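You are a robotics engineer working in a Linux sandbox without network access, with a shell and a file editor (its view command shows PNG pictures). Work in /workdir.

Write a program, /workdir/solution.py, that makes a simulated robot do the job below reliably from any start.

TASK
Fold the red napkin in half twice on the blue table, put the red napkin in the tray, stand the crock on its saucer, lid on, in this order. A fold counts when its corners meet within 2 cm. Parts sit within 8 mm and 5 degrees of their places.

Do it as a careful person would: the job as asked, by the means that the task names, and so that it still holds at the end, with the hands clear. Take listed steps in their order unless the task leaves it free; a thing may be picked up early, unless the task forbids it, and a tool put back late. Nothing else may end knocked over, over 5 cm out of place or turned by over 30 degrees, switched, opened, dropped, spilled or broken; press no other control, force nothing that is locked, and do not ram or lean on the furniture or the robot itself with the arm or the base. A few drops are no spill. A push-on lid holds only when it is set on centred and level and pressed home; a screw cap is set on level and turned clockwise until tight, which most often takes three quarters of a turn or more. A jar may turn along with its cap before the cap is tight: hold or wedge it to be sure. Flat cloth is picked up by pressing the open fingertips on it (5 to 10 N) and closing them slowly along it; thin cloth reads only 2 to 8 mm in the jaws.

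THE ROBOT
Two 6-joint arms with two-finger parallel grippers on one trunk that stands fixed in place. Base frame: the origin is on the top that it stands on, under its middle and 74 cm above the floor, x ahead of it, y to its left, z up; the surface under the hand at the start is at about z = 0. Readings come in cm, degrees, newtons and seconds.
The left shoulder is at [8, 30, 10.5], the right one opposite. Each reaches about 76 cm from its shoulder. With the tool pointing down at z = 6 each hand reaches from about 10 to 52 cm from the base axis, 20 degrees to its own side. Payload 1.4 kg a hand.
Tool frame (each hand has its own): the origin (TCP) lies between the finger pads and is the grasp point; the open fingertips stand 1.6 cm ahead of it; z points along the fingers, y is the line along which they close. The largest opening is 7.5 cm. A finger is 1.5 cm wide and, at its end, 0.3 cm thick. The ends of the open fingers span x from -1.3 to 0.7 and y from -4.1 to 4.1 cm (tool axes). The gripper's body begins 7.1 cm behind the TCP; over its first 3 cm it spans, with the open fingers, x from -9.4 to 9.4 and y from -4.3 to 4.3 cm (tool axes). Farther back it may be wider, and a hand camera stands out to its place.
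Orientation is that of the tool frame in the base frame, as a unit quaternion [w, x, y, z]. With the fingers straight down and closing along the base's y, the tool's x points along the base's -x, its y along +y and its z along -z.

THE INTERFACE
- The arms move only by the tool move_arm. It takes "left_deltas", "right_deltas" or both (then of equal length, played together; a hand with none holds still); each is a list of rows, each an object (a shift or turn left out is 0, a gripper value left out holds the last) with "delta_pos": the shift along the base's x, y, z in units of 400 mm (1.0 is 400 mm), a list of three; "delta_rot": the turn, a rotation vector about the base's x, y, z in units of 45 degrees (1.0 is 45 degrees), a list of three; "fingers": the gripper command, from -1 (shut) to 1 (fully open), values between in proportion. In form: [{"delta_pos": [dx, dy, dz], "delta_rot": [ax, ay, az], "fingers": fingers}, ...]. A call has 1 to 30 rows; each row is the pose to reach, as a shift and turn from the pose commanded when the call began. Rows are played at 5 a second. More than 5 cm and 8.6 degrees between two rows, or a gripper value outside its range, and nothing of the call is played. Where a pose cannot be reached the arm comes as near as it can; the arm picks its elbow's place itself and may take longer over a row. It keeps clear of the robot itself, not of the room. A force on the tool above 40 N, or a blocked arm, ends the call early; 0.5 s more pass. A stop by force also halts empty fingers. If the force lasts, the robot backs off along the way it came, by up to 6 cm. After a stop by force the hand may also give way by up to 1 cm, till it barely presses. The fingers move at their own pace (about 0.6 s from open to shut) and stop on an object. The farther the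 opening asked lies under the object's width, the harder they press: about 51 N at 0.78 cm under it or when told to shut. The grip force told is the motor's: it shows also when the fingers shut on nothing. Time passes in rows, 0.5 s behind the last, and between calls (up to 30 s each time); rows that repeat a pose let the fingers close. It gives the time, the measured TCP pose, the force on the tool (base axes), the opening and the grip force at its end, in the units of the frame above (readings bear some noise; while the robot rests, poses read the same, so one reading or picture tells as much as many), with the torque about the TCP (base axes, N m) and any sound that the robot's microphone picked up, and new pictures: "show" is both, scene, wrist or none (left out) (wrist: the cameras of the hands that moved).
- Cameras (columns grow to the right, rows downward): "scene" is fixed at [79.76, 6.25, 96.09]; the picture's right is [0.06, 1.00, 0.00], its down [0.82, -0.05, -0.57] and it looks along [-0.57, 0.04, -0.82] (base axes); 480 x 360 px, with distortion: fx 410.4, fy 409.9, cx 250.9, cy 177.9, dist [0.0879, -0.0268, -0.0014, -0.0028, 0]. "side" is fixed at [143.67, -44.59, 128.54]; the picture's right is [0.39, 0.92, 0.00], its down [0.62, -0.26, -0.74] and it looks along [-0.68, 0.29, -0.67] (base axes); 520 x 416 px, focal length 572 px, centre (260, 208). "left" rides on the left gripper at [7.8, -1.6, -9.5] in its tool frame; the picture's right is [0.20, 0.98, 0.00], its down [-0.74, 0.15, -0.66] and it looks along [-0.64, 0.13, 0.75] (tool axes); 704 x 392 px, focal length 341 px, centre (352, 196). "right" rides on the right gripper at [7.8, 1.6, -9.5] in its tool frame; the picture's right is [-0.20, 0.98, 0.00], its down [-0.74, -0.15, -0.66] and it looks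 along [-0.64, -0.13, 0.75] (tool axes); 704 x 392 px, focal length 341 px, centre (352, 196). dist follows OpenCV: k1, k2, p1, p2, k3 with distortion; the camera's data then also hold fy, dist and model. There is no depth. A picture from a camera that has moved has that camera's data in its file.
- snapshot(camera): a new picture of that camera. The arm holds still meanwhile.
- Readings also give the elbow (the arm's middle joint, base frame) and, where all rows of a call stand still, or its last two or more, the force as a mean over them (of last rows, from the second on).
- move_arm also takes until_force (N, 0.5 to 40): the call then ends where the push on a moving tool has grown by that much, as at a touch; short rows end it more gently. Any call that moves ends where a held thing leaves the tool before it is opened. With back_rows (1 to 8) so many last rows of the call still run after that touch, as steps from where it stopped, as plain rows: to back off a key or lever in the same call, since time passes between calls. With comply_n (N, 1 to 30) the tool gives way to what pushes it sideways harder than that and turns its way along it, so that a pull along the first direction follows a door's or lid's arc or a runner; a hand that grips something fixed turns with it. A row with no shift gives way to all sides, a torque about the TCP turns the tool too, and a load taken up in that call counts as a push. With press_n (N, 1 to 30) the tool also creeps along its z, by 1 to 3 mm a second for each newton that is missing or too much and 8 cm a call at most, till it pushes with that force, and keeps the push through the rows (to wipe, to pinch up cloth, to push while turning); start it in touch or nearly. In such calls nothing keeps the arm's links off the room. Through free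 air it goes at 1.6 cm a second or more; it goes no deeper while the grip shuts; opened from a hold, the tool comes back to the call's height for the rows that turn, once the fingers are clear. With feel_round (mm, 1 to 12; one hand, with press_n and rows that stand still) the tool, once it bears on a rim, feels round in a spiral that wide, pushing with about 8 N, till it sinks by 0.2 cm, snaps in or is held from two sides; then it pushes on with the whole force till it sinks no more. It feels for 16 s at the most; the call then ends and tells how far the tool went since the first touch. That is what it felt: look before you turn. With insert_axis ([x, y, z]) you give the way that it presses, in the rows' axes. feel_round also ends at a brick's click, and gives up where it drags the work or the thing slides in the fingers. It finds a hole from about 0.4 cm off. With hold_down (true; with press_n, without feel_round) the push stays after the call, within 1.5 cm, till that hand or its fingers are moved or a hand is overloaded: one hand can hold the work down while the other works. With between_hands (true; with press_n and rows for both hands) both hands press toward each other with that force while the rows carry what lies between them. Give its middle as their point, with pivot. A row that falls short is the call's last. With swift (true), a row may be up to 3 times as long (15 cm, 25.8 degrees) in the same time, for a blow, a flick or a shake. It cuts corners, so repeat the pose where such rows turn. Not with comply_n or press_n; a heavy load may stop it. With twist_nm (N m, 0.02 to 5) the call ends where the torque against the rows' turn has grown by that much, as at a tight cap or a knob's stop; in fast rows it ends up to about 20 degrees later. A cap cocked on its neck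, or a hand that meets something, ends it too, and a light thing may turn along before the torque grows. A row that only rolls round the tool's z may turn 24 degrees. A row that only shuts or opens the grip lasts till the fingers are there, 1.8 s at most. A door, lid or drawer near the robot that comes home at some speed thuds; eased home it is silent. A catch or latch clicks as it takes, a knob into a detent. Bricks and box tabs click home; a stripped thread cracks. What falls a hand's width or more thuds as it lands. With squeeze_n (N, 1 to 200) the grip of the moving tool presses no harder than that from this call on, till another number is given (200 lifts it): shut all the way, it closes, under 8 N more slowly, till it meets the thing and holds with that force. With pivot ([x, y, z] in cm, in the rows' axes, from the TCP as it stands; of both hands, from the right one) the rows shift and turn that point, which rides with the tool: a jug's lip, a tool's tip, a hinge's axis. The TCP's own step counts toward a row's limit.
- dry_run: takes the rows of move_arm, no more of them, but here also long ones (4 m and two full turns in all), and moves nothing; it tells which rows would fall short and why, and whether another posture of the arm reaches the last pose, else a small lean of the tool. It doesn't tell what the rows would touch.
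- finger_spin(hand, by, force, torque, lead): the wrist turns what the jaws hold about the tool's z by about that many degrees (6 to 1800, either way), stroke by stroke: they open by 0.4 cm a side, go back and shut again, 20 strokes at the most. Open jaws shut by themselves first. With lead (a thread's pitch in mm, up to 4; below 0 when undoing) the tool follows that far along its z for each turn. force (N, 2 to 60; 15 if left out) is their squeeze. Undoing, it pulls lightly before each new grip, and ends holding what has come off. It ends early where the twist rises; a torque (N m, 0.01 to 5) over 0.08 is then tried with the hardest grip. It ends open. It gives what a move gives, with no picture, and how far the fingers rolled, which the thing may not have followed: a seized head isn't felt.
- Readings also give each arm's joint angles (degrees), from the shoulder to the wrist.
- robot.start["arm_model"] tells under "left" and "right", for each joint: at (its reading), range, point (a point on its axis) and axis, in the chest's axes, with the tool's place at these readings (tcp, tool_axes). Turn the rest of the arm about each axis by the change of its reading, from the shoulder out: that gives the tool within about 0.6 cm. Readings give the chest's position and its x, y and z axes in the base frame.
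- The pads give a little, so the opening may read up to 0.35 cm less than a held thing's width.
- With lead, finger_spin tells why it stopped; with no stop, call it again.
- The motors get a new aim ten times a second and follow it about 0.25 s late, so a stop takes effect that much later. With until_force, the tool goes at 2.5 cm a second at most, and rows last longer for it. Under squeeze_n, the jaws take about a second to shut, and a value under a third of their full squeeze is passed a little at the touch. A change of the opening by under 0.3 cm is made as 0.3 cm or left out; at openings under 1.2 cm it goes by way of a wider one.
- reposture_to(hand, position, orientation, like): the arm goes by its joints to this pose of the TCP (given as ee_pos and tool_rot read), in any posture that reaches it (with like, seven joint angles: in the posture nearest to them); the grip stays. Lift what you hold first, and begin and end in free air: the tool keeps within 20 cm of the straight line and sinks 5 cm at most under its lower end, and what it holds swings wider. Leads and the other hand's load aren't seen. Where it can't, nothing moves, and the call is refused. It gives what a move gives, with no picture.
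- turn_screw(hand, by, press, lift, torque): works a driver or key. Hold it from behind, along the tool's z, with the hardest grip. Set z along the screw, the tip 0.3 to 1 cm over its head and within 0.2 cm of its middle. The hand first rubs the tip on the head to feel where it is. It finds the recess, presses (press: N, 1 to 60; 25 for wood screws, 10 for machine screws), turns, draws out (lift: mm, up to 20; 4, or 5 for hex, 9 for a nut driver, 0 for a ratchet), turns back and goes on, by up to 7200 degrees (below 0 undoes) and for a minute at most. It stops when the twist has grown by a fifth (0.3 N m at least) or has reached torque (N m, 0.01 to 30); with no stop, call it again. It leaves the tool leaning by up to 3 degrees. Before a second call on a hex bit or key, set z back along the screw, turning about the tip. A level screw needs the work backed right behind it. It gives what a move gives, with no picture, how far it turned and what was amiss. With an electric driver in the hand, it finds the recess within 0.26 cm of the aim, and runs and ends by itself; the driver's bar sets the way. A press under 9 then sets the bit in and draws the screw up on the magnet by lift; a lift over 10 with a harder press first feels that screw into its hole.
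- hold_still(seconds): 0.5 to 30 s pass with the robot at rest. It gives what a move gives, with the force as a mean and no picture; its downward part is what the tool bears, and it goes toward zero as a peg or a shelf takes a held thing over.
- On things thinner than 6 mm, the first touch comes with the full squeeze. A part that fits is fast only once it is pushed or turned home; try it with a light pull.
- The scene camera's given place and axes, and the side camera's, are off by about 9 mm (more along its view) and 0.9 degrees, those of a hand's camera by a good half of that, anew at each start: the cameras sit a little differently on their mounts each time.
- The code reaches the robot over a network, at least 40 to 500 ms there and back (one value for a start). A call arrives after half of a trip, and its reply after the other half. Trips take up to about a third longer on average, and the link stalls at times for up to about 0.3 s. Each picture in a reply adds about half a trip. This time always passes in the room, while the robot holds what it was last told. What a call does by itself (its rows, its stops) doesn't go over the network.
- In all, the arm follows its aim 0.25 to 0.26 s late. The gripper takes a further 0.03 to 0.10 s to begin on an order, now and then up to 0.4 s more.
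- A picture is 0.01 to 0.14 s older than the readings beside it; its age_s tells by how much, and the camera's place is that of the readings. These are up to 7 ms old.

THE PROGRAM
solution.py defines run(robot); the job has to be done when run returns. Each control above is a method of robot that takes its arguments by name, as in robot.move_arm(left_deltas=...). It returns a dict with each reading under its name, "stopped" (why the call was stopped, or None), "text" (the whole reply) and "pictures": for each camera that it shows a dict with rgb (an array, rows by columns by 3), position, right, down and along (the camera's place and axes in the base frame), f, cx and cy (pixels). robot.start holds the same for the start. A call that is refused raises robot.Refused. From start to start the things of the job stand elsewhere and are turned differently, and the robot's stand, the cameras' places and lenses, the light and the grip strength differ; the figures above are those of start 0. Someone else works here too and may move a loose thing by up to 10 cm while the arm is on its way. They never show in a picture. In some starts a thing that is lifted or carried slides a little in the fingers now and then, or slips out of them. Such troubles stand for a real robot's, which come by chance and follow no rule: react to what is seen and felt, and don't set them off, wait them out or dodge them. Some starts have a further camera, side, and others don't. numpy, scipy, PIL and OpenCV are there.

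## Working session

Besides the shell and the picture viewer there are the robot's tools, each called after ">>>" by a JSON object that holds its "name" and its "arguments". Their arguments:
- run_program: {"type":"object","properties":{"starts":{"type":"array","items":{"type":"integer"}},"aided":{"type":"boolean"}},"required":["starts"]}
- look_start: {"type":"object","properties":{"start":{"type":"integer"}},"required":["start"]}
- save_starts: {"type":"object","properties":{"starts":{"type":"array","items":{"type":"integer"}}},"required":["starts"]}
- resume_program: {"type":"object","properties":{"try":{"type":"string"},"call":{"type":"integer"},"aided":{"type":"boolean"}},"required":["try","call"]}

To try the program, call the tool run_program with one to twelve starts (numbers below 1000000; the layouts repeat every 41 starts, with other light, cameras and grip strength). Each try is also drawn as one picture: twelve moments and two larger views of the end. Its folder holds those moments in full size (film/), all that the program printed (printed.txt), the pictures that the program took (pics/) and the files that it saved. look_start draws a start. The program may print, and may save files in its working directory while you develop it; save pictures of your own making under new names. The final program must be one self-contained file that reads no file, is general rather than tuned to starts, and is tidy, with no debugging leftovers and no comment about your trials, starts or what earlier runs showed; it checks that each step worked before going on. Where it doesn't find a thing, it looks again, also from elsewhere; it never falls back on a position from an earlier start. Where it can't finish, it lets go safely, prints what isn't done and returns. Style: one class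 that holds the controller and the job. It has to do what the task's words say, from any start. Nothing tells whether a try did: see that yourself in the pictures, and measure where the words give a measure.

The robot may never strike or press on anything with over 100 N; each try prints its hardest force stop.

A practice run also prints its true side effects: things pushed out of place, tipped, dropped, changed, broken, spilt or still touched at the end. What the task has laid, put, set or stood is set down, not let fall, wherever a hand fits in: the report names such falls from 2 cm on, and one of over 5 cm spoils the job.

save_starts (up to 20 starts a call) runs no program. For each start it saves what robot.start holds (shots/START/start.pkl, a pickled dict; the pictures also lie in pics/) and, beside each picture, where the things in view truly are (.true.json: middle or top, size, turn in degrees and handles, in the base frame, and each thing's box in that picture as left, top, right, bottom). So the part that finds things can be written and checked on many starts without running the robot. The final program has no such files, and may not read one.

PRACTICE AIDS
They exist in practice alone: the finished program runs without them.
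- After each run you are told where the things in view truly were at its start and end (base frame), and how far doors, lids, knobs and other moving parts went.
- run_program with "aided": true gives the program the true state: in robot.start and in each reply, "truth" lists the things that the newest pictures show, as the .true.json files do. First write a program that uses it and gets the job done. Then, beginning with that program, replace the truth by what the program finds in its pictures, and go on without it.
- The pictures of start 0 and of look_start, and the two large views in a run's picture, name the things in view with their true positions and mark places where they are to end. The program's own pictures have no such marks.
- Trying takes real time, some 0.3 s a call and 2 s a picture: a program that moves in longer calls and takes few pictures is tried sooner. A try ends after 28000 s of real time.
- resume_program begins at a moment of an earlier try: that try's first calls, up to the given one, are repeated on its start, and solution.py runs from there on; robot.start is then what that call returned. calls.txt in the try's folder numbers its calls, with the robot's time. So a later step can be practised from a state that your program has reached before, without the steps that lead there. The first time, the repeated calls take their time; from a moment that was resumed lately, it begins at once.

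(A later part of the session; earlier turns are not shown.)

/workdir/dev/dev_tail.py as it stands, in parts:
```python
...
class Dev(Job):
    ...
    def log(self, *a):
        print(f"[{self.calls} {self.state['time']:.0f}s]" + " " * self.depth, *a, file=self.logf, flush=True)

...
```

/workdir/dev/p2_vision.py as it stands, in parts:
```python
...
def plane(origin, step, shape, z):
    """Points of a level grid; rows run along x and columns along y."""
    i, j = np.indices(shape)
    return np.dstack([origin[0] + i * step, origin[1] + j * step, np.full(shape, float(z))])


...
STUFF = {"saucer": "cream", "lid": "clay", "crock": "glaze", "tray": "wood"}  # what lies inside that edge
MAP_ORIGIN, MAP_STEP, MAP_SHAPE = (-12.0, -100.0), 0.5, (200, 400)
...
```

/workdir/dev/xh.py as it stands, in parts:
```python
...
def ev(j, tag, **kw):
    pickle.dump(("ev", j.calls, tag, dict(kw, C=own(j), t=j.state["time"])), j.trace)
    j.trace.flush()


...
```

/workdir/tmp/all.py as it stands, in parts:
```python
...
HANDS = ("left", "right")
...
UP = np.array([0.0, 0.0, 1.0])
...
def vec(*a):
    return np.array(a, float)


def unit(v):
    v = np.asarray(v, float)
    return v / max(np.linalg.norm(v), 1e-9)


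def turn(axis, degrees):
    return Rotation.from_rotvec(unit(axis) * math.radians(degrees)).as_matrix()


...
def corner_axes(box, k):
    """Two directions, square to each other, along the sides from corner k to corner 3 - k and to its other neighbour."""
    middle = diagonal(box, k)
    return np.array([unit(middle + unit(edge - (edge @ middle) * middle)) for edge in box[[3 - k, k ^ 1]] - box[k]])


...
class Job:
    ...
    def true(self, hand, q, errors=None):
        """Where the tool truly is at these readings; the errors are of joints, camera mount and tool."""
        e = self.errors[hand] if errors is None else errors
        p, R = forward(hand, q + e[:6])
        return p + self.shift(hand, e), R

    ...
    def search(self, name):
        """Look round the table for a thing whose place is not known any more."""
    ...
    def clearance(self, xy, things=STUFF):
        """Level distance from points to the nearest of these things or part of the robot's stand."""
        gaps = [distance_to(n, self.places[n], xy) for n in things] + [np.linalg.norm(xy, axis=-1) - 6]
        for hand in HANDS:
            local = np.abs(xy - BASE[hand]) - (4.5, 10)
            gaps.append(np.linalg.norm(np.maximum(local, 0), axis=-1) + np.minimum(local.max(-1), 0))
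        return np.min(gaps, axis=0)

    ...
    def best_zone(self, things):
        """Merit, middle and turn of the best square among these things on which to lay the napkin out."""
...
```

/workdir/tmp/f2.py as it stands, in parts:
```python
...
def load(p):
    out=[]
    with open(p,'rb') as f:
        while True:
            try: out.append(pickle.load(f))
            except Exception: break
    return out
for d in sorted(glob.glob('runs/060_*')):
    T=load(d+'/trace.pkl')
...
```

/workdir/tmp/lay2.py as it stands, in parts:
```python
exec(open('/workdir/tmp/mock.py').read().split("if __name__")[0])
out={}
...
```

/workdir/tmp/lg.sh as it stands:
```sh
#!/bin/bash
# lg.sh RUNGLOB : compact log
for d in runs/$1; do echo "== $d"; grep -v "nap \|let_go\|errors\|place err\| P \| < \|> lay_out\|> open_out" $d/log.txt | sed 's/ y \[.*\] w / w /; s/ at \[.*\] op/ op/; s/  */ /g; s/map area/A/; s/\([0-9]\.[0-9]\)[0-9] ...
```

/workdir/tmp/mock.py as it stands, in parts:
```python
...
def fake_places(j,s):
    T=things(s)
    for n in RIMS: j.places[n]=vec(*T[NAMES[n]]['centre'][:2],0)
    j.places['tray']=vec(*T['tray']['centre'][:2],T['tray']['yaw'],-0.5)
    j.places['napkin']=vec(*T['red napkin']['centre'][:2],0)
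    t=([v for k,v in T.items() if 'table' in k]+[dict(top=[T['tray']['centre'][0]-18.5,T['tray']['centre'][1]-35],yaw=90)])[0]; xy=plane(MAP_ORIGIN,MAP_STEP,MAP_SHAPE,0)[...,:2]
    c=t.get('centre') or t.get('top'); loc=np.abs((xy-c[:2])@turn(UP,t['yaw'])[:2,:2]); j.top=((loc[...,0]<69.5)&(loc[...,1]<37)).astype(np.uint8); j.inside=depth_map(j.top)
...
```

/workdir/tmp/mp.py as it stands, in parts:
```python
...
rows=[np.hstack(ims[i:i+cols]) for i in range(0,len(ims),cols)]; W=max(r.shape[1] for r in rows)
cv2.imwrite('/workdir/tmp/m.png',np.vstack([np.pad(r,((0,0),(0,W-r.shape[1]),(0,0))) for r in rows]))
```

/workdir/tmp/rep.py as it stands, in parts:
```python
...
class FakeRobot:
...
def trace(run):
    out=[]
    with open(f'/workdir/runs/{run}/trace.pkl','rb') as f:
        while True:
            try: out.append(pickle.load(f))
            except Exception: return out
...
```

```bash
cd /workdir; cat tmp/mock.py | head -70; python3 -c "
import json,glob
f=glob.glob('shots/6/pics/*scene*.true.json')[0]
for t in json.load(open(f))['things']: print({k:v for k,v in t.items() if k!='box'})"
```

```text
"""Kinematic dry run of the whole job on the layouts' true places."""
exec(open('/workdir/tmp/rep.py').read())
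import traceback, time
def fake_places(j,s):
    T=things(s)
    for n in RIMS: j.places[n]=vec(*T[NAMES[n]]['centre'][:2],0)
    j.places['tray']=vec(*T['tray']['centre'][:2],T['tray']['yaw'],-0.5)
    j.places['napkin']=vec(*T['red napkin']['centre'][:2],0)
    t=([v for k,v in T.items() if 'table' in k]+[dict(top=[T['tray']['centre'][0]-18.5,T['tray']['centre'][1]-35],yaw=90)])[0]; xy=plane(MAP_ORIGIN,MAP_STEP,MAP_SHAPE,0)[...,:2]
    c=t.get('centre') or t.get('top'); loc=np.abs((xy-c[:2])@turn(UP,t['yaw'])[:2,:2]); j.top=((loc[...,0]<69.5)&(loc[...,1]<37)).astype(np.uint8); j.inside=depth_map(j.top)
class MockRobot:
    class Refused(Exception): pass
    def __init__(s):
        st=pickle.load(open('/workdir/shots/0/start.pkl','rb')); s.start={k:v for k,v in st.items() if k!='pictures'}; s.st=dict(s.start); s.notes=[]; s.stage=''; s.t=0; s.thick=0.2
    def reposture_to(s,**kw): return s.st
    def move_arm(s,swift=False,**kw):
        st=dict(s.st,stopped=None,text=''); n=0; tracks={}
        for h in HANDS:
            p0,R0=vec(*s.st[h+'_ee_pos']),from_quat(s.st[h+'_tool_rot']); rows=kw.get(h+'_deltas'); tracks[h]=[joints(h,p0,R0)]
            if not rows: continue
            pp,RR=p0,R0; n=len(rows); tracks[h]=[]
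            for r in rows:
                p=p0+40*vec(*r['delta_pos']); R=Rotation.from_rotvec(45*vec(*r['delta_rot']),degrees=True).as_matrix()@R0
                k=3 if swift else 1
                if np.linalg.norm(p-pp)>5*k or np.linalg.norm(rotvec(R@RR.T))>8.6*k: s.notes.append((s.stage,'ROW',h,np.linalg.norm(p-pp).round(1),np.linalg.norm(rotvec(R@RR.T)).round(1)))
                assert -1<=r['fingers']<=1
                pp,RR=p,R; q=joints(h,p,R); tracks[h].append(q)
                if slack(q)<-1: s.notes.append((s.stage,'limit',h,np.round(q).tolist()))
                if gap(body(h,q)[7:],np.vstack([body(h,q)[:2],[*BASE[h],4,5]]))<-0.3 or gap(body(h,q)[2:],POLE)<3: s.notes.append((s.stage,'self',h))
            st[h+'_ee_pos']=p.tolist(); st[h+'_tool_rot']=to_quat(R); w=(r['fingers']+1)*3.75
            st[h+'_width']=w if w>0 else (s.st[h+'_width'] if s.st[h+'_width']<0.1 or s.st[h+'_width']==s.thick else (s.thick if p[2]<3.5 or s.thick>0.41 and p[2]<12 else 0))
        g=min(gap(body('left',tracks['left'][min(i,len(tracks['left'])-1)]),body('right',tracks['right'][min(i,len(tracks['right'])-1)])) for i in range(n))
        if g<3: s.notes.append((s.stage,'gap',round(g,1)))
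        if g<3 and os.environ.get('V'):
            for i in range(n):
                q=[tracks[h][min(i,len(tracks[h])-1)] for h in HANDS]; a,b=body('left',q[0]),body('right',q[1]); D=np.linalg.norm(a[:,None,:3]-b[None,:,:3],axis=2)-a[:,None,3]-b[None,:,3]
                if D.min()==g: print(s.stage,i,n,round(g,1),np.unravel_index(D.argmin(),D.shape),a[-1,:3].round(),b[-1,:3].round(),np.round(q[0]),np.round(q[1]))
        s.t+=0.2*n+0.9; s.st=st; return st
def poly(P):
    P=np.array(P)[:,:2]; pts=plane(P.mean(0)-40,CELL,(CELLS,CELLS),0)[...,:2]; m=np.zeros((CELLS,CELLS),np.uint8)
    cv2.fillPoly(m,[np.round((P-pts[0,0])/CELL).astype(np.int32)[:,::-1]],1); return shape_of(pts,m,m*1.0)
class Mock(Job):
    def look(s,name): return None
    def command(s,hand,p,R):
        try: return super().command(hand,p,R)
        except Unfinished:
            raise Unfinished(f"reach {hand} {p} r {np.linalg.norm(p[:2]-BASE[hand]):.0f} az {heading(p[:2]-BASE[hand]):.0f} y {R[:,1]} z {R[:,2]}")
    def survey(s): s.swing(REST)
    def locate(s,name,hand):
        s.visit({hand:s.lookout(hand,outline(name,s.places[name])[::4],0.0)},0.0); return s.places[name]
    def rect(s,c,a,b,R=None):
        R=s.axes if R is None else R
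        return [c+R@vec(u*a/2,v*b/2,0) for u,v in ((1,1),(-1,1),(-1,-1),(1,-1))]
    def map_napkin(s,hands,guess,matters=None,sharp=0):
        hand=min(hands,key=lambda h: np.linalg.norm(guess.mean(0)[:2]-BASE[h])); s.visit({hand:s.lookout(hand,guess,0.0)},0.0)
        F=s.far; k=s.script.pop(0)
        if k=='half' and s.robot.stage=='map_napkin' and sharp==0: raise Unfinished('NOT FLAT')
        if k=='half' and guess[0,2]>0.9: k='quarter' if guess[0,2]<1.5 else 'tray'
        if k=='heap':
            if np.linalg.norm(s.places['napkin'][:2]-BASE[s.near])>57: s.script.insert(0,'heap'); P=ring(s.places['napkin'],8); s.places['napkin']=s.middle; return poly(P)
            return poly(ring(s.places['napkin'],8)*1+np.random.default_rng(0).normal(0,.3,(48,3)))
        if k=='drag': return poly([s.at(-4,-20,0,F),s.at(6,0,0,F),s.at(1,10,0,F),s.at(-8,0,0,F)])
        if k=='tri': return poly([s.at(-13,-18,0,F),s.at(8,0,0,F),s.at(-13,18,0,F)])
        if k=='near': return poly(s.rect(s.at(-1,0,0,F),24,31))
        if k=='messy': return poly(s.rect(s.at(-1,0,0,F),28,31))
        if k=='skew': return poly(s.rect(s.at(1,0,0,F),28,28))
        if k=='flat': return poly(s.rect(s.middle,31.2,31.2))
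        if k=='half': return poly(s.rect(guess.mean(0),15.4,31))
        if k=='quarter': return poly(s.rect(guess.mean(0),15.4,15.4))
        if k=='tray': return poly(s.rect(vec(*s.places['tray'][:2],0),15.4,15.4,turn(UP,s.places['tray'][2])))
{'name': 'red napkin', 'centre': [21.5, 37.1, 1.9], 'corners': [[13.3, 29.8, 0.4], [28.8, 32.8, 0.7], [28.6, 42.9, 0.5], [16.8, 45.3, 0.1]], 'top_z': 7.3, 'own_corners': [[28.8, 32.8, 0.7], [26.2, 41.5, 0.1], [16.8, 45.3, 0.1], [18.5, 28.9, 0.1]], 'lies_open': 0.2}
{'name': 'blue table', 'top': [14.5, 35.0, 0.0], 'size': [138.0, 73.0], 'yaw': 90.0}
{'name': 'tray tray', 'top': [33.0, 70.0, 0.6], 'size': [22.8, 24.8], 'yaw': 90.0}
{'name': 'saucer', 'centre': [42.6, 2.8, 0.8], 'size': [14.0, 14.0, 1.6], 'yaw': -134.0, 'tilt': 0, 'foot_top_z': [0.0, 1.6]}
{'name': 'soup crock', 'centre': [18.5, -1.3, 3.3], 'size': [10.6, 10.6, 6.5], 'yaw': 119.0, 'tilt': 0, 'foot_top_z': [0.0, 6.5]}
{'name': 'crock lid', 'centre': [17.0, 17.7, 2.0], 'size': [10.8, 10.8, 4.0], 'yaw': 47.0, 'tilt': 0, 'foot_top_z': [0.0, 4.0]}
{'name': 'tray', 'centre': [33.0, 70.0, 1.1], 'size': [24.0, 26.0, 2.2], 'yaw': 90.0, 'tilt': 0, 'foot_top_z': [0.0, 2.2]}
```

```bash
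cd /workdir; cat > tmp/zz.py <<'E'
exec(open('/workdir/tmp/mock.py').read().split('class MockRobot')[0])
ims=[]
for run in sorted(glob.glob('runs/060_*')):
    run=run.split('/')[-1]; s=int(run[9:]); tr=trace(run); z=[t for t in tr if t[0]=='zone'][0]; v=[t for t in tr if t[0]=='view' and t[1]>=z[1]][0]
    j=Job(FakeRobot(v[4])); fake_places(j,s%41); true=j.inside; j.inside=z[2]['inside']; j.places=v[6]
    xy=plane(MAP_ORIGIN,MAP_STEP,MAP_SHAPE,0)[...,:2]
    im=np.zeros((*MAP_SHAPE,3),np.uint8); im[true>-1]=(90,40,0); im[j.inside>-1]+=np.uint8((0,60,0)); im[j.clearance(xy)<0]=(200,200,200)
    P=lambda p:tuple(int(x) for x in np.round((p[:2]-MAP_ORIGIN)/MAP_STEP)[::-1])
    out=[]
    for mov,c in (((),(0,0,255)),(("lid",),(0,255,255)),(("crock",),(255,0,255)),(("lid","crock"),(255,255,0))):
        m,x,y,a=j.best_zone([n for n in STUFF if n not in mov]); out.append(f"{m:.1f}({x:.0f},{y:.0f},{a})")
        cv2.polylines(im,[np.array([P(vec(x,y,0)+turn(UP,a)@vec(u,w,0)*15.7) for u,w in ((1,1),(1,-1),(-1,-1),(-1,1))])],True,c,1)
    cv2.circle(im,P(j.places['napkin']),5,(0,0,255),-1)
    print(s,s%41,*out)
    im=im[int((-10-MAP_ORIGIN[0])/MAP_STEP):int((65-MAP_ORIGIN[0])/MAP_STEP)][::-1,::-1].copy(); cv2.putText(im,f"{s} L{s%41}",(2,14),0,.5,(255,255,255),1); ims.append(im)
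cv2.imwrite('tmp/m.png',np.vstack([np.hstack(ims[i:i+3]) for i in range(0,12,3)]))
E
rm -f tmp/m.png; timeout 500 python3 tmp/zz.py; grep -n "MAP_" dev/p2_vision.py | head -3
```

```text
1846 1 0.7(32,-28,5) 1.0(32,-28,5) 0.7(32,-28,5) 1.0(32,-28,5)
1849 4 1.1(34,10,0) 4.0(28,0,0) 1.1(34,10,0) 4.0(28,0,0)
1851 6 -3.4(35,-20,5) -0.6(31,30,-5) -0.9(35,-20,0) -0.6(31,30,-5)
1852 7 -0.0(38,16,0) -0.0(38,16,0) -0.0(38,16,0) -0.0(38,16,0)
1855 10 1.4(34,-22,0) 1.4(34,-22,0) 1.4(34,-22,0) 1.4(34,-22,0)
1861 16 3.2(30,-1,0) 3.2(30,-1,0) 3.2(30,-1,0) 3.2(30,-1,0)
1862 17 -5.9(30,38,0) -5.9(30,38,0) 2.0(33,-16,0) 2.0(33,-16,0)
1868 23 0.6(36,10,0) 4.0(32,2,0) 0.6(36,10,0) 4.0(32,2,0)
1871 26 3.5(38,4,0) 4.0(28,0,0) 3.5(38,4,0) 4.0(28,0,0)
1874 29 2.3(34,-10,0) 2.6(34,-8,0) 2.7(33,-10,0) 3.0(33,-9,0)
1878 33 1.5(34,10,0) 1.5(34,10,0) 1.5(34,10,0) 1.5(34,10,0)
1882 37 2.3(36,18,-5) 3.6(36,8,0) 2.3(36,18,-5) 3.6(36,8,0)
93:MAP_ORIGIN, MAP_STEP, MAP_SHAPE = (-12.0, -100.0), 0.5, (200, 400)
114:    points = plane(MAP_ORIGIN, MAP_STEP, MAP_SHAPE, z)
122:    r = np.hypot(*(np.indices((41, 41)) - 20.0)) * MAP_STEP
```

View /workdir/tmp/m.png

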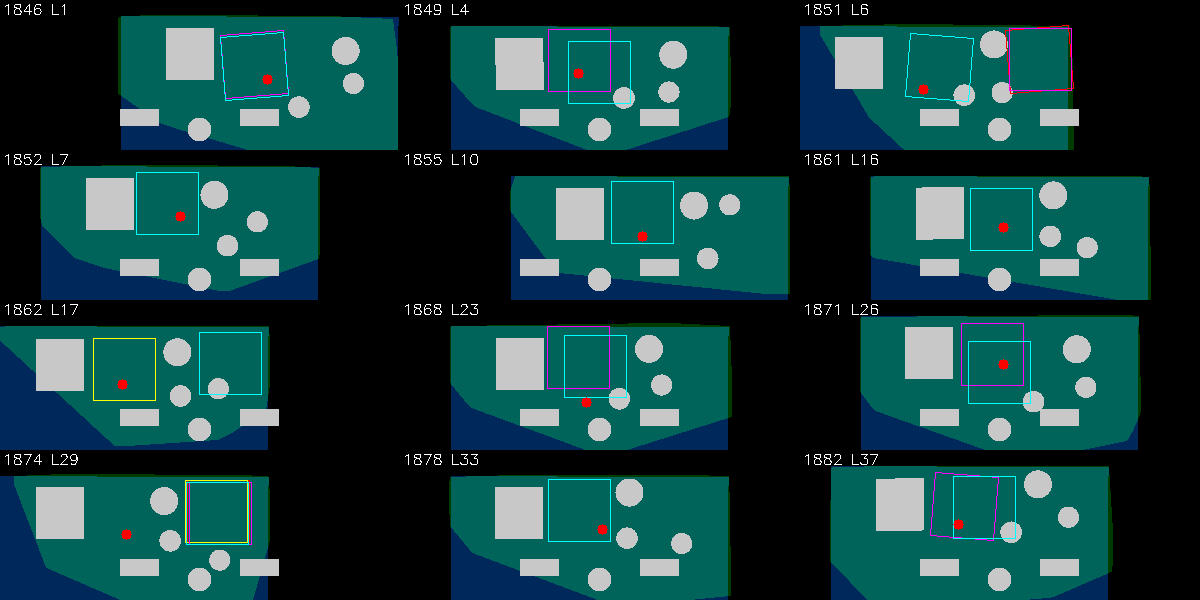

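```bash
cd /workdir; cat > tmp/f3.py <<'E'
exec(open('/workdir/tmp/rep.py').read())
np.set_printoptions(precision=1)
for d in sorted(glob.glob('runs/'+sys.argv[1])):
    T=trace(d[5:]); ev=[t for t in T if t[0]=='ev']
    for i,e in enumerate(ev):
        if e[2]=='note' and e[3]['what']=='unstroked' and ev[i-1][3]['stage']=='doubled':
            m=[x for x in ev[i:] if x[2]=='misfit']
            if not m: continue
            m=m[0][3]; ids=m['ids']; box=m['box']; F=corner_axes(box,0); A=m['C'][ids[0],:2]; loc=lambda p:F@(p[:2]-A)
            print(d[-4:],'A before',loc(ev[i-1][3]['C'][ids[0]]),'unstroked',loc(e[3]['C'][ids[0]]),'BCD',*[loc(c) for c in m['C'][ids[1:]]],'box',*[loc(b) for b in box],'top',None if m['found'] is None else loc(m['found'][0]))
E
python3 tmp/f3.py '060_*'; rm -f tmp/m.png; python3 tmp/sv.py '060_*' 6 230 quartered,tray
```

```text
1846 A before [-2.  -0.1] unstroked [-1.  0.] BCD [-0.1  0.1] [-1.6 -0.7] [-0.5 -1.1] box [-1.6 -0.8] [-2.1 15.4] [14.7 14.8] [14.1 -1.2] top [-0.8 -1.2]
1849 A before [-1.6 -0.9] unstroked [-0.5 -0.5] BCD [ 0.4 -0.3] [-3.2 -0.1] [-2.4  0.1] box [-2.9 -0.3] [-3.4 15.6] [14.2 15.2] [14.1 -0.9] top [-2.3 -0.2]
1868 A before [ 0.6 -0.1] unstroked [ 1.5 -0.1] BCD [ 0.1 -0.3] [-2.7 -0.1] [-0.7  0.8] box [-2.9 -0.4] [-2.5 15.5] [13.4 16.2] [14.   0.1] top [-2.8  1.3]
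1871 A before [ 0.4 -1. ] unstroked [ 0.9 -0.8] BCD [-0.7  0.3] [-1.4  0.2] [-0.7 -0.4] box [-1.5 -0.5] [-1.6 15.8] [14.7 15.2] [14.2 -0.7] top [-0.9 -0.4]
1874 A before [ 2.1 -1. ] unstroked [ 2.2 -0.7] BCD [ 0.4 -0.3] [-1.   0.7] [0.2 0.4] box [-1.3 -0.4] [-0.9 15.6] [14.5 16.3] [15.3  0. ] top [-0.1  0.1]
```

View /workdir/tmp/m.png

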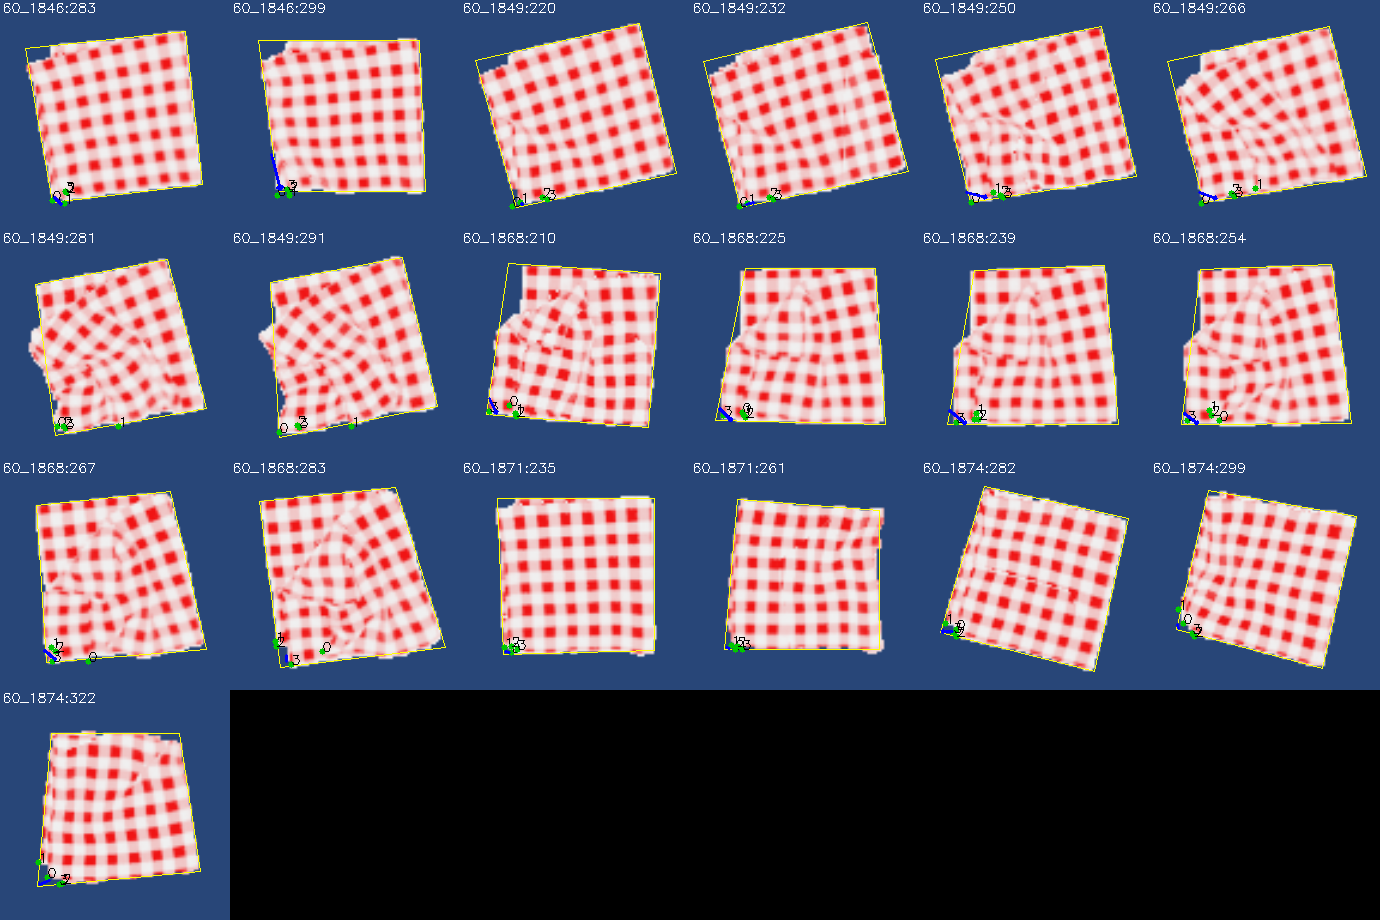

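```bash
cd /workdir; tmp/lg.sh 060_start1855 17,24;  tmp/lg.sh 060_start1874 1,40; tmp/lg.sh 060_start1846 1,32
```

```text
== runs/060_start1855
[124 220s] A 821 box [[43.2, -5.0], [18.4, -5.7], [16.8, -37.3], [44.3, -36.3]] sides [24.8 31.5 27.5 31.2] blunt [1.5 0.7 1.0 0.3] ragged 1.4
[132 232s] A 825 box [[43.3, -4.9], [15.8, -5.8], [18.0, -37.0], [44.0, -36.5]] sides [27.4 31.2 25.9 31.6] blunt [2.3 1.1 0.8 0.5] ragged 1.2
[132 232s] > take_side {l:([40.9, -7.3] [-0.6, -0.8]) r:([42.8, -35.5] [-0.7, 0.7])}
[139 249s] pinch left [40.9, -7.3] op 4.0 w 0.1 corner 3 at 1.4
[139 249s] pinch right [42.8, -35.5] op 4.0 w 0.2 corner 2 at 0.6
[152 274s] A 987 box [[47.1, -4.1], [15.9, -4.1], [15.9, -35.6], [47.1, -36.0]] sides [31.2 31.4 31.2 31.8] blunt [0.4 1.4 0.3 1.5 ] ragged 0.6
[152 274s] > smooth (([47.1, -36.0] [-0.7, 0.7]))
[162 292s] > smooth (([15.9, -4.1] [0.7, -0.7]))
== runs/060_start1874
[21 26s] zone [34. -9.5 0. ] 0.0 right ()
[21 26s] > spread
[24 30s] A 188 box [[24.7, 48.0], [10.4, 42.8], [19.2, 27.3], [30.6, 38.7]] sides [15.1 17.8 16.1 11.1 ] blunt [0.8 0.8 1.2 1.3] ragged 3.9
[24 30s] > draw_out shape188
[31 43s] ! move_arm ['stopped in row 2 (left hand): the held thing left the tool; the commanded pose is now the measured one']
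[31 45s] pinch left [28.5, 38.3] op 4.0 w 0.0 corner 0 at 2.2
[37 52s] A 190 box [[21.5, 49.4], [9.4, 40.8], [19.4, 28.9], [34.9, 36.0]] sides [14.7 15.5 17.0 18.8] blunt [1.1 1.6 0.3 9.0] ragged 5.7
[43 64s] pinch left [25.0, 33.0] op 5.0 w 0.2 corner 3 at 0.4
[54 90s] A 254 box [[50.5, -5.7], [29.4, 5.9], [24.7, -7.4], [38.5, -17.7]] sides [24.0 14.1 17.2 16.9] blunt [7.0 0.7 1.9 1.1] ragged 4.1
[60 104s] pinch right [30.0, 4.3] op 4.0 w 0.2 corner 1 at 3.2
[68 123s] A 391 box [[44.3, -6.7], [31.0, -3.8], [19.2, -39.3], [31.3, -43.2]] sides [13.5 37.4 12.7 38.7] blunt [0.3 0.3 6.7 1.5] ragged 5.0
[74 138s] pinch left [31.8, -4.9] op 4.0 w 0.1 corner 0 at 0.5
[86 163s] A 494 box [[33.0, 14.2], [9.3, -6.4], [20.2, -25.9], [46.8, -0.9]] sides [31.3 22.2 36.5 20.5] blunt [11.2 8.1 1.6 1.3] ragged 7.4
[93 179s] pinch right [44.6, -0.7] op 4.0 w 0.2 corner 3 at 2.3
[107 210s] A 871 box [[48.2, 2.2], [19.5, 6.3], [18.2, -25.3], [45.1, -28.6]] sides [28.9 31.6 27.0 30.9] blunt [0.4 1.3 0.4 0.3] ragged 0.5
[117 225s] A 871 box [[48.2, 2.1], [19.8, 6.4], [17.8, -25.3], [45.1, -28.5]] sides [28.7 31.7 27.4 30.7] blunt [0.4 0.9 0.9 0.4 ] ragged 0.8
[117 225s] > take_side {l:([47.0, 1.4] [-0.8, -0.6]) r:([44.1, -27.5] [-0.6, 0.8])}
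[125 241s] pinch left [47.0, 1.4] op 4.0 w 0.1 corner 1 at 0.8
[125 241s] pinch right [44.1, -27.5] op 4.0 w 0.1 corner 2 at 0.1
[138 267s] A 983 box [[49.7, 7.0], [18.3, 6.2], [19.4, -25.8], [50.4, -24.2]] sides [31.4 32.0 31.0 31.1] blunt [0.8 1.7 1.0 0.4] ragged 0.5
[138 267s] > smooth ()
[138 267s] > smooth (([18.3, 6.2] [0.7, -0.7]) ([19.4, -25.8] [0.7, 0.7]))
[151 292s] A 1001 box [[49.0, 6.6], [17.1, 6.6], [17.4, -25.4], [48.6, -25.0]] sides [31.9 32.0 31.1 31.6] blunt [0.7 0.6 0.4 1.7] ragged 0.5
[151 292s] > smooth (([48.6, -25.0] [-0.7, 0.7]))
[160 310s] > smooth ()
[169 324s] A 1040 box [[50.9, 6.3], [17.4, 6.7], [17.4, -25.3], [50.9, -24.4]] sides [33.5 32.0 33.5 30.7] blunt [2.3 0.7 0.5 1.1] ragged 1.6
[169 324s] > take_side {l:([18.5, 5.3] [0.7, -0.7]) r:([18.4, -24.3] [0.7, 0.7])}
[175 342s] pinch left [18.5, 5.3] op 4.0 w 0.1 corner 1 at 1.9
[175 342s] pinch right [18.4, -24.3] op 4.0 w 0.1 corner 2 at 1.8
[188 368s] A 992 box [[50.2, 6.6], [18.4, 6.9], [18.4, -24.9], [49.6, -24.9]] sides [31.8 31.8 31.2 31.4] blunt [1.0 0.9 0.6 0.3] ragged 0.4
[188 368s] > smooth (([50.2, 6.6] [-0.7, -0.7]))
[195 382s] > smooth ()
[202 395s] A 995 box [[50.7, 6.3], [19.1, 7.2], [18.3, -24.4], [49.8, -25.0]] sides [31.6 31.6 31.4 31.3] blunt [0.3 0.7 0.4 0.3] ragged 0.4
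[202 395s] > fold_once [[50.7, 6.3], [19.1, 7.2], [18.3, -24.4], [49.8, -25.0]] {l:([19.7, 5.8] [0.7, -0.7]) r:([19.0, -23.4] [0.8, 0.6])}
[204 399s] > take_side {l:([19.7, 5.8] [0.7, -0.7]) r:([19.0, -23.4] [0.8, 0.6])}
[210 412s] pinch left [19.7, 5.8] op 4.0 w 0.1 corner 1 at 1.8
[210 412s] pinch right [19.0, -23.4] op 4.0 w 0.1 corner 2 at 0.5
[220 427s] > square_up [[49.7, 5.9], [34.0, 6.6], [32.7, -24.7], [48.4, -25.4]] [-0.3, 0.9, 0.9, -0.3]
[220 427s] > shove [[49.7, 5.9], [34.0, 6.6], [32.7, -24.7], [48.4, -25.4]] [-10.0, -4.0]
[235 455s] A 496 box [[45.1, 0.6], [29.7, 4.1], [23.7, -27.5], [39.4, -29.5]] sides [15.8 32.2 15.7 30.6] blunt [0.6 0.5 0.4 0.3] ragged 0.3
== runs/060_start1846
[21 34s] zone [ 32. -27.5 0. ] 5.0 right ()
[21 34s] > spread
[26 46s] A 294 box [[38.5, -21.5], [19.4, -12.9], [16.2, -36.5], [25.7, -45.1]] sides [20.9 23.8 12.8 26.7] blunt [4.3 9.4 2.2 1.8] ragged 6.7
[26 46s] > draw_out shape294
[33 63s] pinch right [25.5, -42.3] op 4.0 w 0.1 corner 3 at 0.2
[41 84s] A 774 box [[39.1, -9.4], [17.1, -17.3], [19.4, -62.6], [45.0, -62.6]] sides [23.3 45.4 25.6 53.5] blunt [ 7. 3.1 0.9 17.4] ragged 11.6
[47 99s] pinch left [30.7, -13.5] op 4.0 w 0.1 corner 1 at 2.5
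[59 125s] A 619 box [[19.6, -3.3], [1.9, -15.0], [19.3, -45.6], [38.2, -31.2]] sides [21.1 35.1 23.8 33.5] blunt [4.4 6.2 1.9 1.5] ragged 5.9
[65 140s] pinch right [36.0, -30.0] op 4.0 w 0.1 corner 2 at 0.6
[79 172s] A 705 box [[36.6, -10.6], [14.2, -12.1], [15.2, -41.9], [39.8, -41.9]] sides [22.4 29.7 24.5 31.4] blunt [0.2 2.2 0.2 2.0] ragged 1.8
[90 192s] A 728 box [[36.6, -10.8], [13.5, -12.1], [16.0, -43.5], [39.8, -41.4]] sides [23.1 31.4 23.8 30.7] blunt [0.2 0.8 0.2 1.8] ragged 0.5
[90 192s] > take_side {l:([35.8, -11.7] [-0.7, -0.7]) r:([37.3, -40.0] [-0.7, 0.7])}
[97 210s] pinch left [35.8, -11.7] op 4.0 w 0.0 corner 0 at 3.3
[97 210s] pinch right [37.3, -40.0] op 4.0 w 0.1 corner 3 at 0.7
[105 224s] A 592 box [[38.2, -11.2], [15.3, -12.3], [17.0, -40.8], [41.3, -48.2]] sides [22.9 28.6 25.4 37.1] blunt [0.7 0.5 4.6 6.5] ragged 10.7
[112 240s] pinch left [37.0, -12.3] op 4.0 w 0.0 corner 0 at 6.3
[118 249s] A 465 box [[39.3, -11.6], [16.0, -11.6], [17.1, -35.5], [40.8, -36.8]] sides [23.3 23.9 23.7 25.2] blunt [0.7 1.4 0.2 1.4] ragged 8.5
[124 264s] pinch left [38.0, -13.1] op 5.0 w 0.1 corner 0 at 1.4
[141 301s] A 963 box [[51.8, -10.7], [20.5, -12.3], [22.4, -44.4], [52.7, -41.9]] sides [31.3 32.1 30.3 31.2] blunt [2.3 0.9 2.4 0.2] ragged 1.3
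[141 301s] > smooth (([51.8, -10.7] [-0.7, -0.7]))
[148 320s] > smooth (([22.4, -44.4] [0.7, 0.8]))
[159 342s] A 983 box [[50.0, -12.4], [18.8, -14.4], [21.1, -46.2], [52.0, -43.9]] sides [31.1 31.9 30.9 31.5] blunt [0.8 1.1 1.0 0.6] ragged 0.5
[159 342s] > fold_once [[50.0, -12.4], [18.8, -14.4], [21.1, -46.2], [52.0, -43.9]] {l:([19.8, -16.1] [0.8, -0.6]) r:([22.4, -44.7] [0.6, 0.8])}
[161 347s] > take_side {l:([19.8, -16.1] [0.8, -0.6]) r:([22.4, -44.7] [0.6, 0.8])}
[168 362s] pinch left [19.8, -16.1] op 4.0 w 0.1 corner 0 at 0.6
[168 362s] pinch right [22.4, -44.7] op 4.0 w 0.1 corner 3 at 2.1
[178 378s] > square_up [[48.5, -12.6], [32.8, -13.8], [35.1, -45.3], [50.8, -44.1]] [-0.3, -0.3, 0.9, 0.9]
[183 387s] A 489 box [[48.5, -13.0], [33.2, -13.7], [35.5, -45.6], [51.0, -44.3]] sides [15.3 32.0 15.5 31.4 ] blunt [0.5 0.2 0.3 0.9] ragged 0.3
[183 387s] > smooth (([48.5, -13.0] [-0.7, -0.7]) ([51.0, -44.3] [-0.8, 0.6]))
[200 419s] A 483 box [[49.0, -14.1], [33.3, -13.6], [35.1, -45.7], [50.7, -43.5]] sides [15.7 32.1 15.8 29.4] blunt [0.2 0.8 0.5 0.4] ragged 0.6
[200 419s] > smooth (([49.0, -14.1] [-0.7, -0.7]))
[216 454s] A 484 box [[49.2, -14.1], [33.5, -13.4], [34.9, -45.6], [50.7, -43.6]] sides [15.6 32.2 15.9 29.5] blunt [0.1 0.7 0.6 0.4] ragged 0.6
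```

```bash
cd /workdir; cat > tmp/f1.py <<'E'
exec(open('/workdir/tmp/rep.py').read())
import re
np.set_printoptions(precision=1)
for d in sorted(glob.glob('runs/'+sys.argv[1])):
    T=trace(d[5:]); ev=[t for t in T if t[0]=='ev' and t[2]=='note' and t[3]['what']=='folded']
    for e,L in zip(ev,[l for l in open(d+'/log.txt').read().split('> fold_once')[1:] if '< fold_once' in l.split('> spread')[0]]):
        ids=e[3]['ids']; C=e[3]['C'][ids]; c0=int(re.findall(r'\[(\d+) \d+s\]',L)[0])
        views=[t for t in T if t[0]=='view' and c0-1<=t[1]<=e[1]]; Cs=[np.array(v[7]['red napkin']['own_corners'])[ids] for v in views]
        tips=eval(re.search(r"let_go (\{.*?\})",L).group(1)); W=dict(re.findall(r'pinch (\w+) .* w (\S+)',L.split('< fold_once')[0]))
        for h,(f,n) in zip(HANDS,((0,1),(3,2))):
            F=np.array([unit((C[3-f]-C[f])[:2]),unit((Cs[0][n]-Cs[0][f])[:2])]); loc=lambda p:np.r_[F@(p[:2]-C[f,:2]),p[2]]
            print(d[-4:],h[0],'w',W[h],'far',*[loc(c[f])[:2] for c in Cs[:-1]],'near',*[loc(c[n]) for c in Cs[:2]],'tip',loc(np.array(eval(tips[h]))),'end',loc(C[n]))
E
python3 tmp/f1.py '060_*'
```

```text
1846 l w 0.15 far [-0.1 -1.4] [-0.   0.1] [-0.   0.1] near [ 0.4 29.1  1.2] [ 0.9 28.6  2.7] tip [1.1 3.4 2.1] end [-0.2  0.7  1.4]
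1846 r w 0.17 far [ 0.1 -1.3] [0. 0.] [0. 0.] near [ 0.6 29.1  1.9] [ 1.2 28.4  3.9] tip [1.4 3.3 2.3] end [-0.3  0.3  0.1]
1849 l w 0.15 far [ 0.9 -0.4] [0.1 0.7] [0.1 0.5] near [ 1.7 30.8  0.1] [ 3.1 29.2  2.1] tip [1.1 3.2 2.3] end [-0.3  0.2  1.1]
1849 r w 0.17 far [-0.6 -1.1] [ 0.  -0.8] [ 0.1 -0.6] near [-1.1 29.   1.6] [ 0.2 27.9  3.9] tip [1.7 2.5 2.4] end [ 0.3 -0.   0.2]
1855 l w 0.18 far [-0.3 -0.2] [0.1 0.6] [0.2 0.3] near [ 3.1 30.   0.1] [ 2.6 29.9  1.3] tip [1.1 3.9 2.2] end [1.2 2.9 1. ]
1855 r w 0.18 far [ 0.5 -1.8] [0.  0.5] [0.  0.6] near [-1.8 29.3  0.7] [-1.5 28.6  3.2] tip [1.1 3.6 2.1] end [-0.1  0.4  0.9]
1861 l w 0.18 far [0.  1.5] [0.3 1.9] [0.2 1.1] near [ 4.4 31.8  0.1] [ 5.4 30.7  2. ] tip [1.9 4.2 2.3] end [0.6 3.5 2. ]
1861 r w 0.13 far [ 0.2 -0.8] [-0.  -0.5] [-0.1 -0.1] near [-3.6 29.6  0.9] [-2.9 29.6  2.8] tip [1.1 2.8 2.4] end [ 0.2 -0.3  0.5]
1868 l w 0.22 far [ 0.9 -1. ] [-0.3  0.2] [-0.3  0.2] near [ 1.3 29.1  2.1] [ 1.2 29.3  4.3] tip [1.  2.6 2.5] end [-0.4 -0.2  0.1]
1868 r w 0.22 far [-0.9 -0.3] [0.2 0.3] [0.2 0.3] near [-0.5 29.1  0.1] [-0.3 27.8  1. ] tip [0.7 2.7 2.4] end [0.3 0.5 2. ]
1871 l w 0.16 far [-0.5 -0.2] [-0.2  0. ] [-0.2  0. ] near [-0.3 29.8  1.3] [ 0.9 29.3  3.6] tip [0.9 3.6 2. ] end [0.1 0.3 0.2]
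1871 r w 0.16 far [ 0.3 -0.1] [0.1 0.6] [0.1 0.6] near [ 0.4 30.7  1.3] [ 2.  29.5  3.9] tip [1.5 3.  2.2] end [-0.1  0.4  1.2]
1874 l w 0.16 far [-0.4 -0.9] [0. 0.] [0.1 0.1] near [ 0.3 29.9  1.1] [ 1.4 28.9  3.4] tip [1.6 2.8 2.2] end [-0.3  0.4  0.1]
1874 r w 0.13 far [ 0.5 -1.3] [-0.1  0.2] [-0.1  0.2] near [-0.1 29.9  0.4] [ 1.2 28.9  1.9] tip [1.2 3.4 1.5] end [ 0.4 -0.3  0.2]
1882 l w 0.16 far [ 1.  -1.2] [0.5 0.7] [0.5 0.7] near [-0.3 29.4  1.3] [ 0.9 28.9  3.5] tip [1.5 3.7 2.2] end [-0.2  0.9  0.4]
1882 r w 0.16 far [-1.2 -0.3] [-0.9  0.7] [-0.8  0.9] near [-0.1 30.1  1.4] [-0.  29.8  2.6] tip [0.2 4.2 1.7] end [-0.8  1.8  0.7]
```

```bash
cd /workdir; grep -h WATCH runs/060_*/log.txt; ls runs/060_start1878; tail -5 runs/060_start1878/calls.txt | cut -c1-300; tail -4 runs/060_start1878/log.txt | cut -c1-250; ls -la --time-style=full-iso runs/060_start1878 | head; ls -la --time-style=full-iso runs/060_start1871/log.txt; sed -n 1,135p dev/p1_geom.py | grep -n "def dipped" -A6; grep -n "def tool" -A5 dev/p1_geom.py; grep -n "def aligned" -A6 dev/p1_geom.py
```

```text
[101 176s]  WATCH {'crock': array([13.96, -1.84,  0.  ])}
calls.txt
film
film.png
log.txt
pics
printed.txt
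solution.py
trace.pkl
30 43.9 s move_arm
31 45.1 s move_arm
32 45.9 s move_arm
33 47.6 s move_arm
34 49.9 s move_arm
[21 28s] > spread
[28 38s]  map area 247 box [[39.4, 4.1], [21.3, 13.2], [15.0, -2.3], [23.7, -12.6]] sides [20.23 16.74 13.48 22.98] blunt [1.98 5.15 1.48 0.02] ragged 6.69
[28 38s]     nap  [[33.5, -3.6, 0.5], [31.6, 5.0, 0.1], [20.6, 8.1, 0.8], [26.7, -6.5, 1.7]] 0.24 6.2 sides 8.8 15.8 | 11.4 7.5 diag 17.4 12.6
[28 38s]  > draw_out shape247
total 1956
drwxr-xr-x   4 agent agent    4096 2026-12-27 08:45:32.491857736 +0000 .
drwxr-xr-x 197 agent agent   12288 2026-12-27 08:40:39.171847016 +0000 ..
-rw-r--r--   1 agent agent     628 1970-01-01 00:00:00.000000000 +0000 calls.txt
drwxr-xr-x   2 agent agent    4096 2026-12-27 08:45:32.479857736 +0000 film
-rw-r--r--   1 agent agent 1290373 1970-01-01 00:00:00.000000000 +0000 film.png
-rw-r--r--   1 agent agent     704 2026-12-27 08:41:16.359848375 +0000 log.txt
drwxr-xr-x   2 agent agent    4096 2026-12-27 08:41:16.263627627 +0000 pics
-rw-r--r--   1 agent agent       0 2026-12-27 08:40:15.330906959 +0000 printed.txt
-rw-r--r--   1 agent agent  118731 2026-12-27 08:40:14.803160330 +0000 solution.py
-rw-r--r-- 1 agent agent 11113 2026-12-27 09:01:47.167893360 +0000 runs/060_start1871/log.txt
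65:def dipped(R, low):
66-    """The tool tilted so that its finger toward a level vector is the lower one, by as many degrees as that is long."""
67-    return turn(np.cross(UP, R[:, 1]), low[:2] @ R[:2, 1]) @ R
68-
69-
70-def aligned(x, z):
71-    """The tool frame with this x whose fingers point as nearly as can be along z."""
60:def tool(yaw, lean=0.0):
61-    """Tool frame turned by yaw about the vertical, its fingers leaning toward that heading."""
62-    return turn(UP, yaw) @ turn((0, -1, 0), lean) @ DOWN
63-
64-
65-def dipped(R, low):
70:def aligned(x, z):
71-    """The tool frame with this x whose fingers point as nearly as can be along z."""
72-    x = unit(x)
73-    z = unit(z - (z @ x) * x)
74-    return np.column_stack([x, np.cross(z, x), z])
75-
76-
```

```bash
cd /workdir; ls runs/060_start1878/film; python3 - <<'E'
exec(open('/workdir/tmp/rep.py').read())
for t in trace('060_start1878')[-6:]:
    if t[0]=='move': s=t[3]; print(t[1],s['time'],s['left_ee_pos'],s['left_force'],s['left_width'],s['right_ee_pos'],s['stopped'])
E
rm -f tmp/m.png; python3 -c "
import cv2,glob,numpy as np
f=sorted(glob.glob('runs/060_start1878/film/*'))[-2:]
ims=[cv2.imread(x) for x in f]; ims=[cv2.resize(i,(i.shape[1]*420//i.shape[0],420)) for i in ims]
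cv2.imwrite('tmp/m.png',np.hstack(ims))"
```

```text
00_0s.png
01_8s.png
02_8s.png
03_14s.png
04_19s.png
05_25s.png
06_33s.png
07_33s.png
08_38s.png
09_44s.png
10_50s.png
11_50s.png
29 41.2 [33.75, 0.4, 19.21] [0.1, 2.1, 0.3] 0.0 [30.12, -38.84, 37.6] None
30 43.9 [20.26, 7.89, 10.38] [0.3, -1.2, 0.3] 4.0 [30.11, -38.87, 37.6] None
31 45.1 [20.3, 7.8, 4.29] [0.6, -1.9, 3.7] 4.0 [30.1, -38.88, 37.6] None
32 45.9 [20.22, 7.77, 4.03] [-3.4, 3.5, 0.4] 4.0 [30.1, -38.88, 37.6] None
33 47.6 [20.39, 7.54, 1.65] [0.8, -2.4, 11.6] 3.98 [30.1, -38.88, 37.6] None
```

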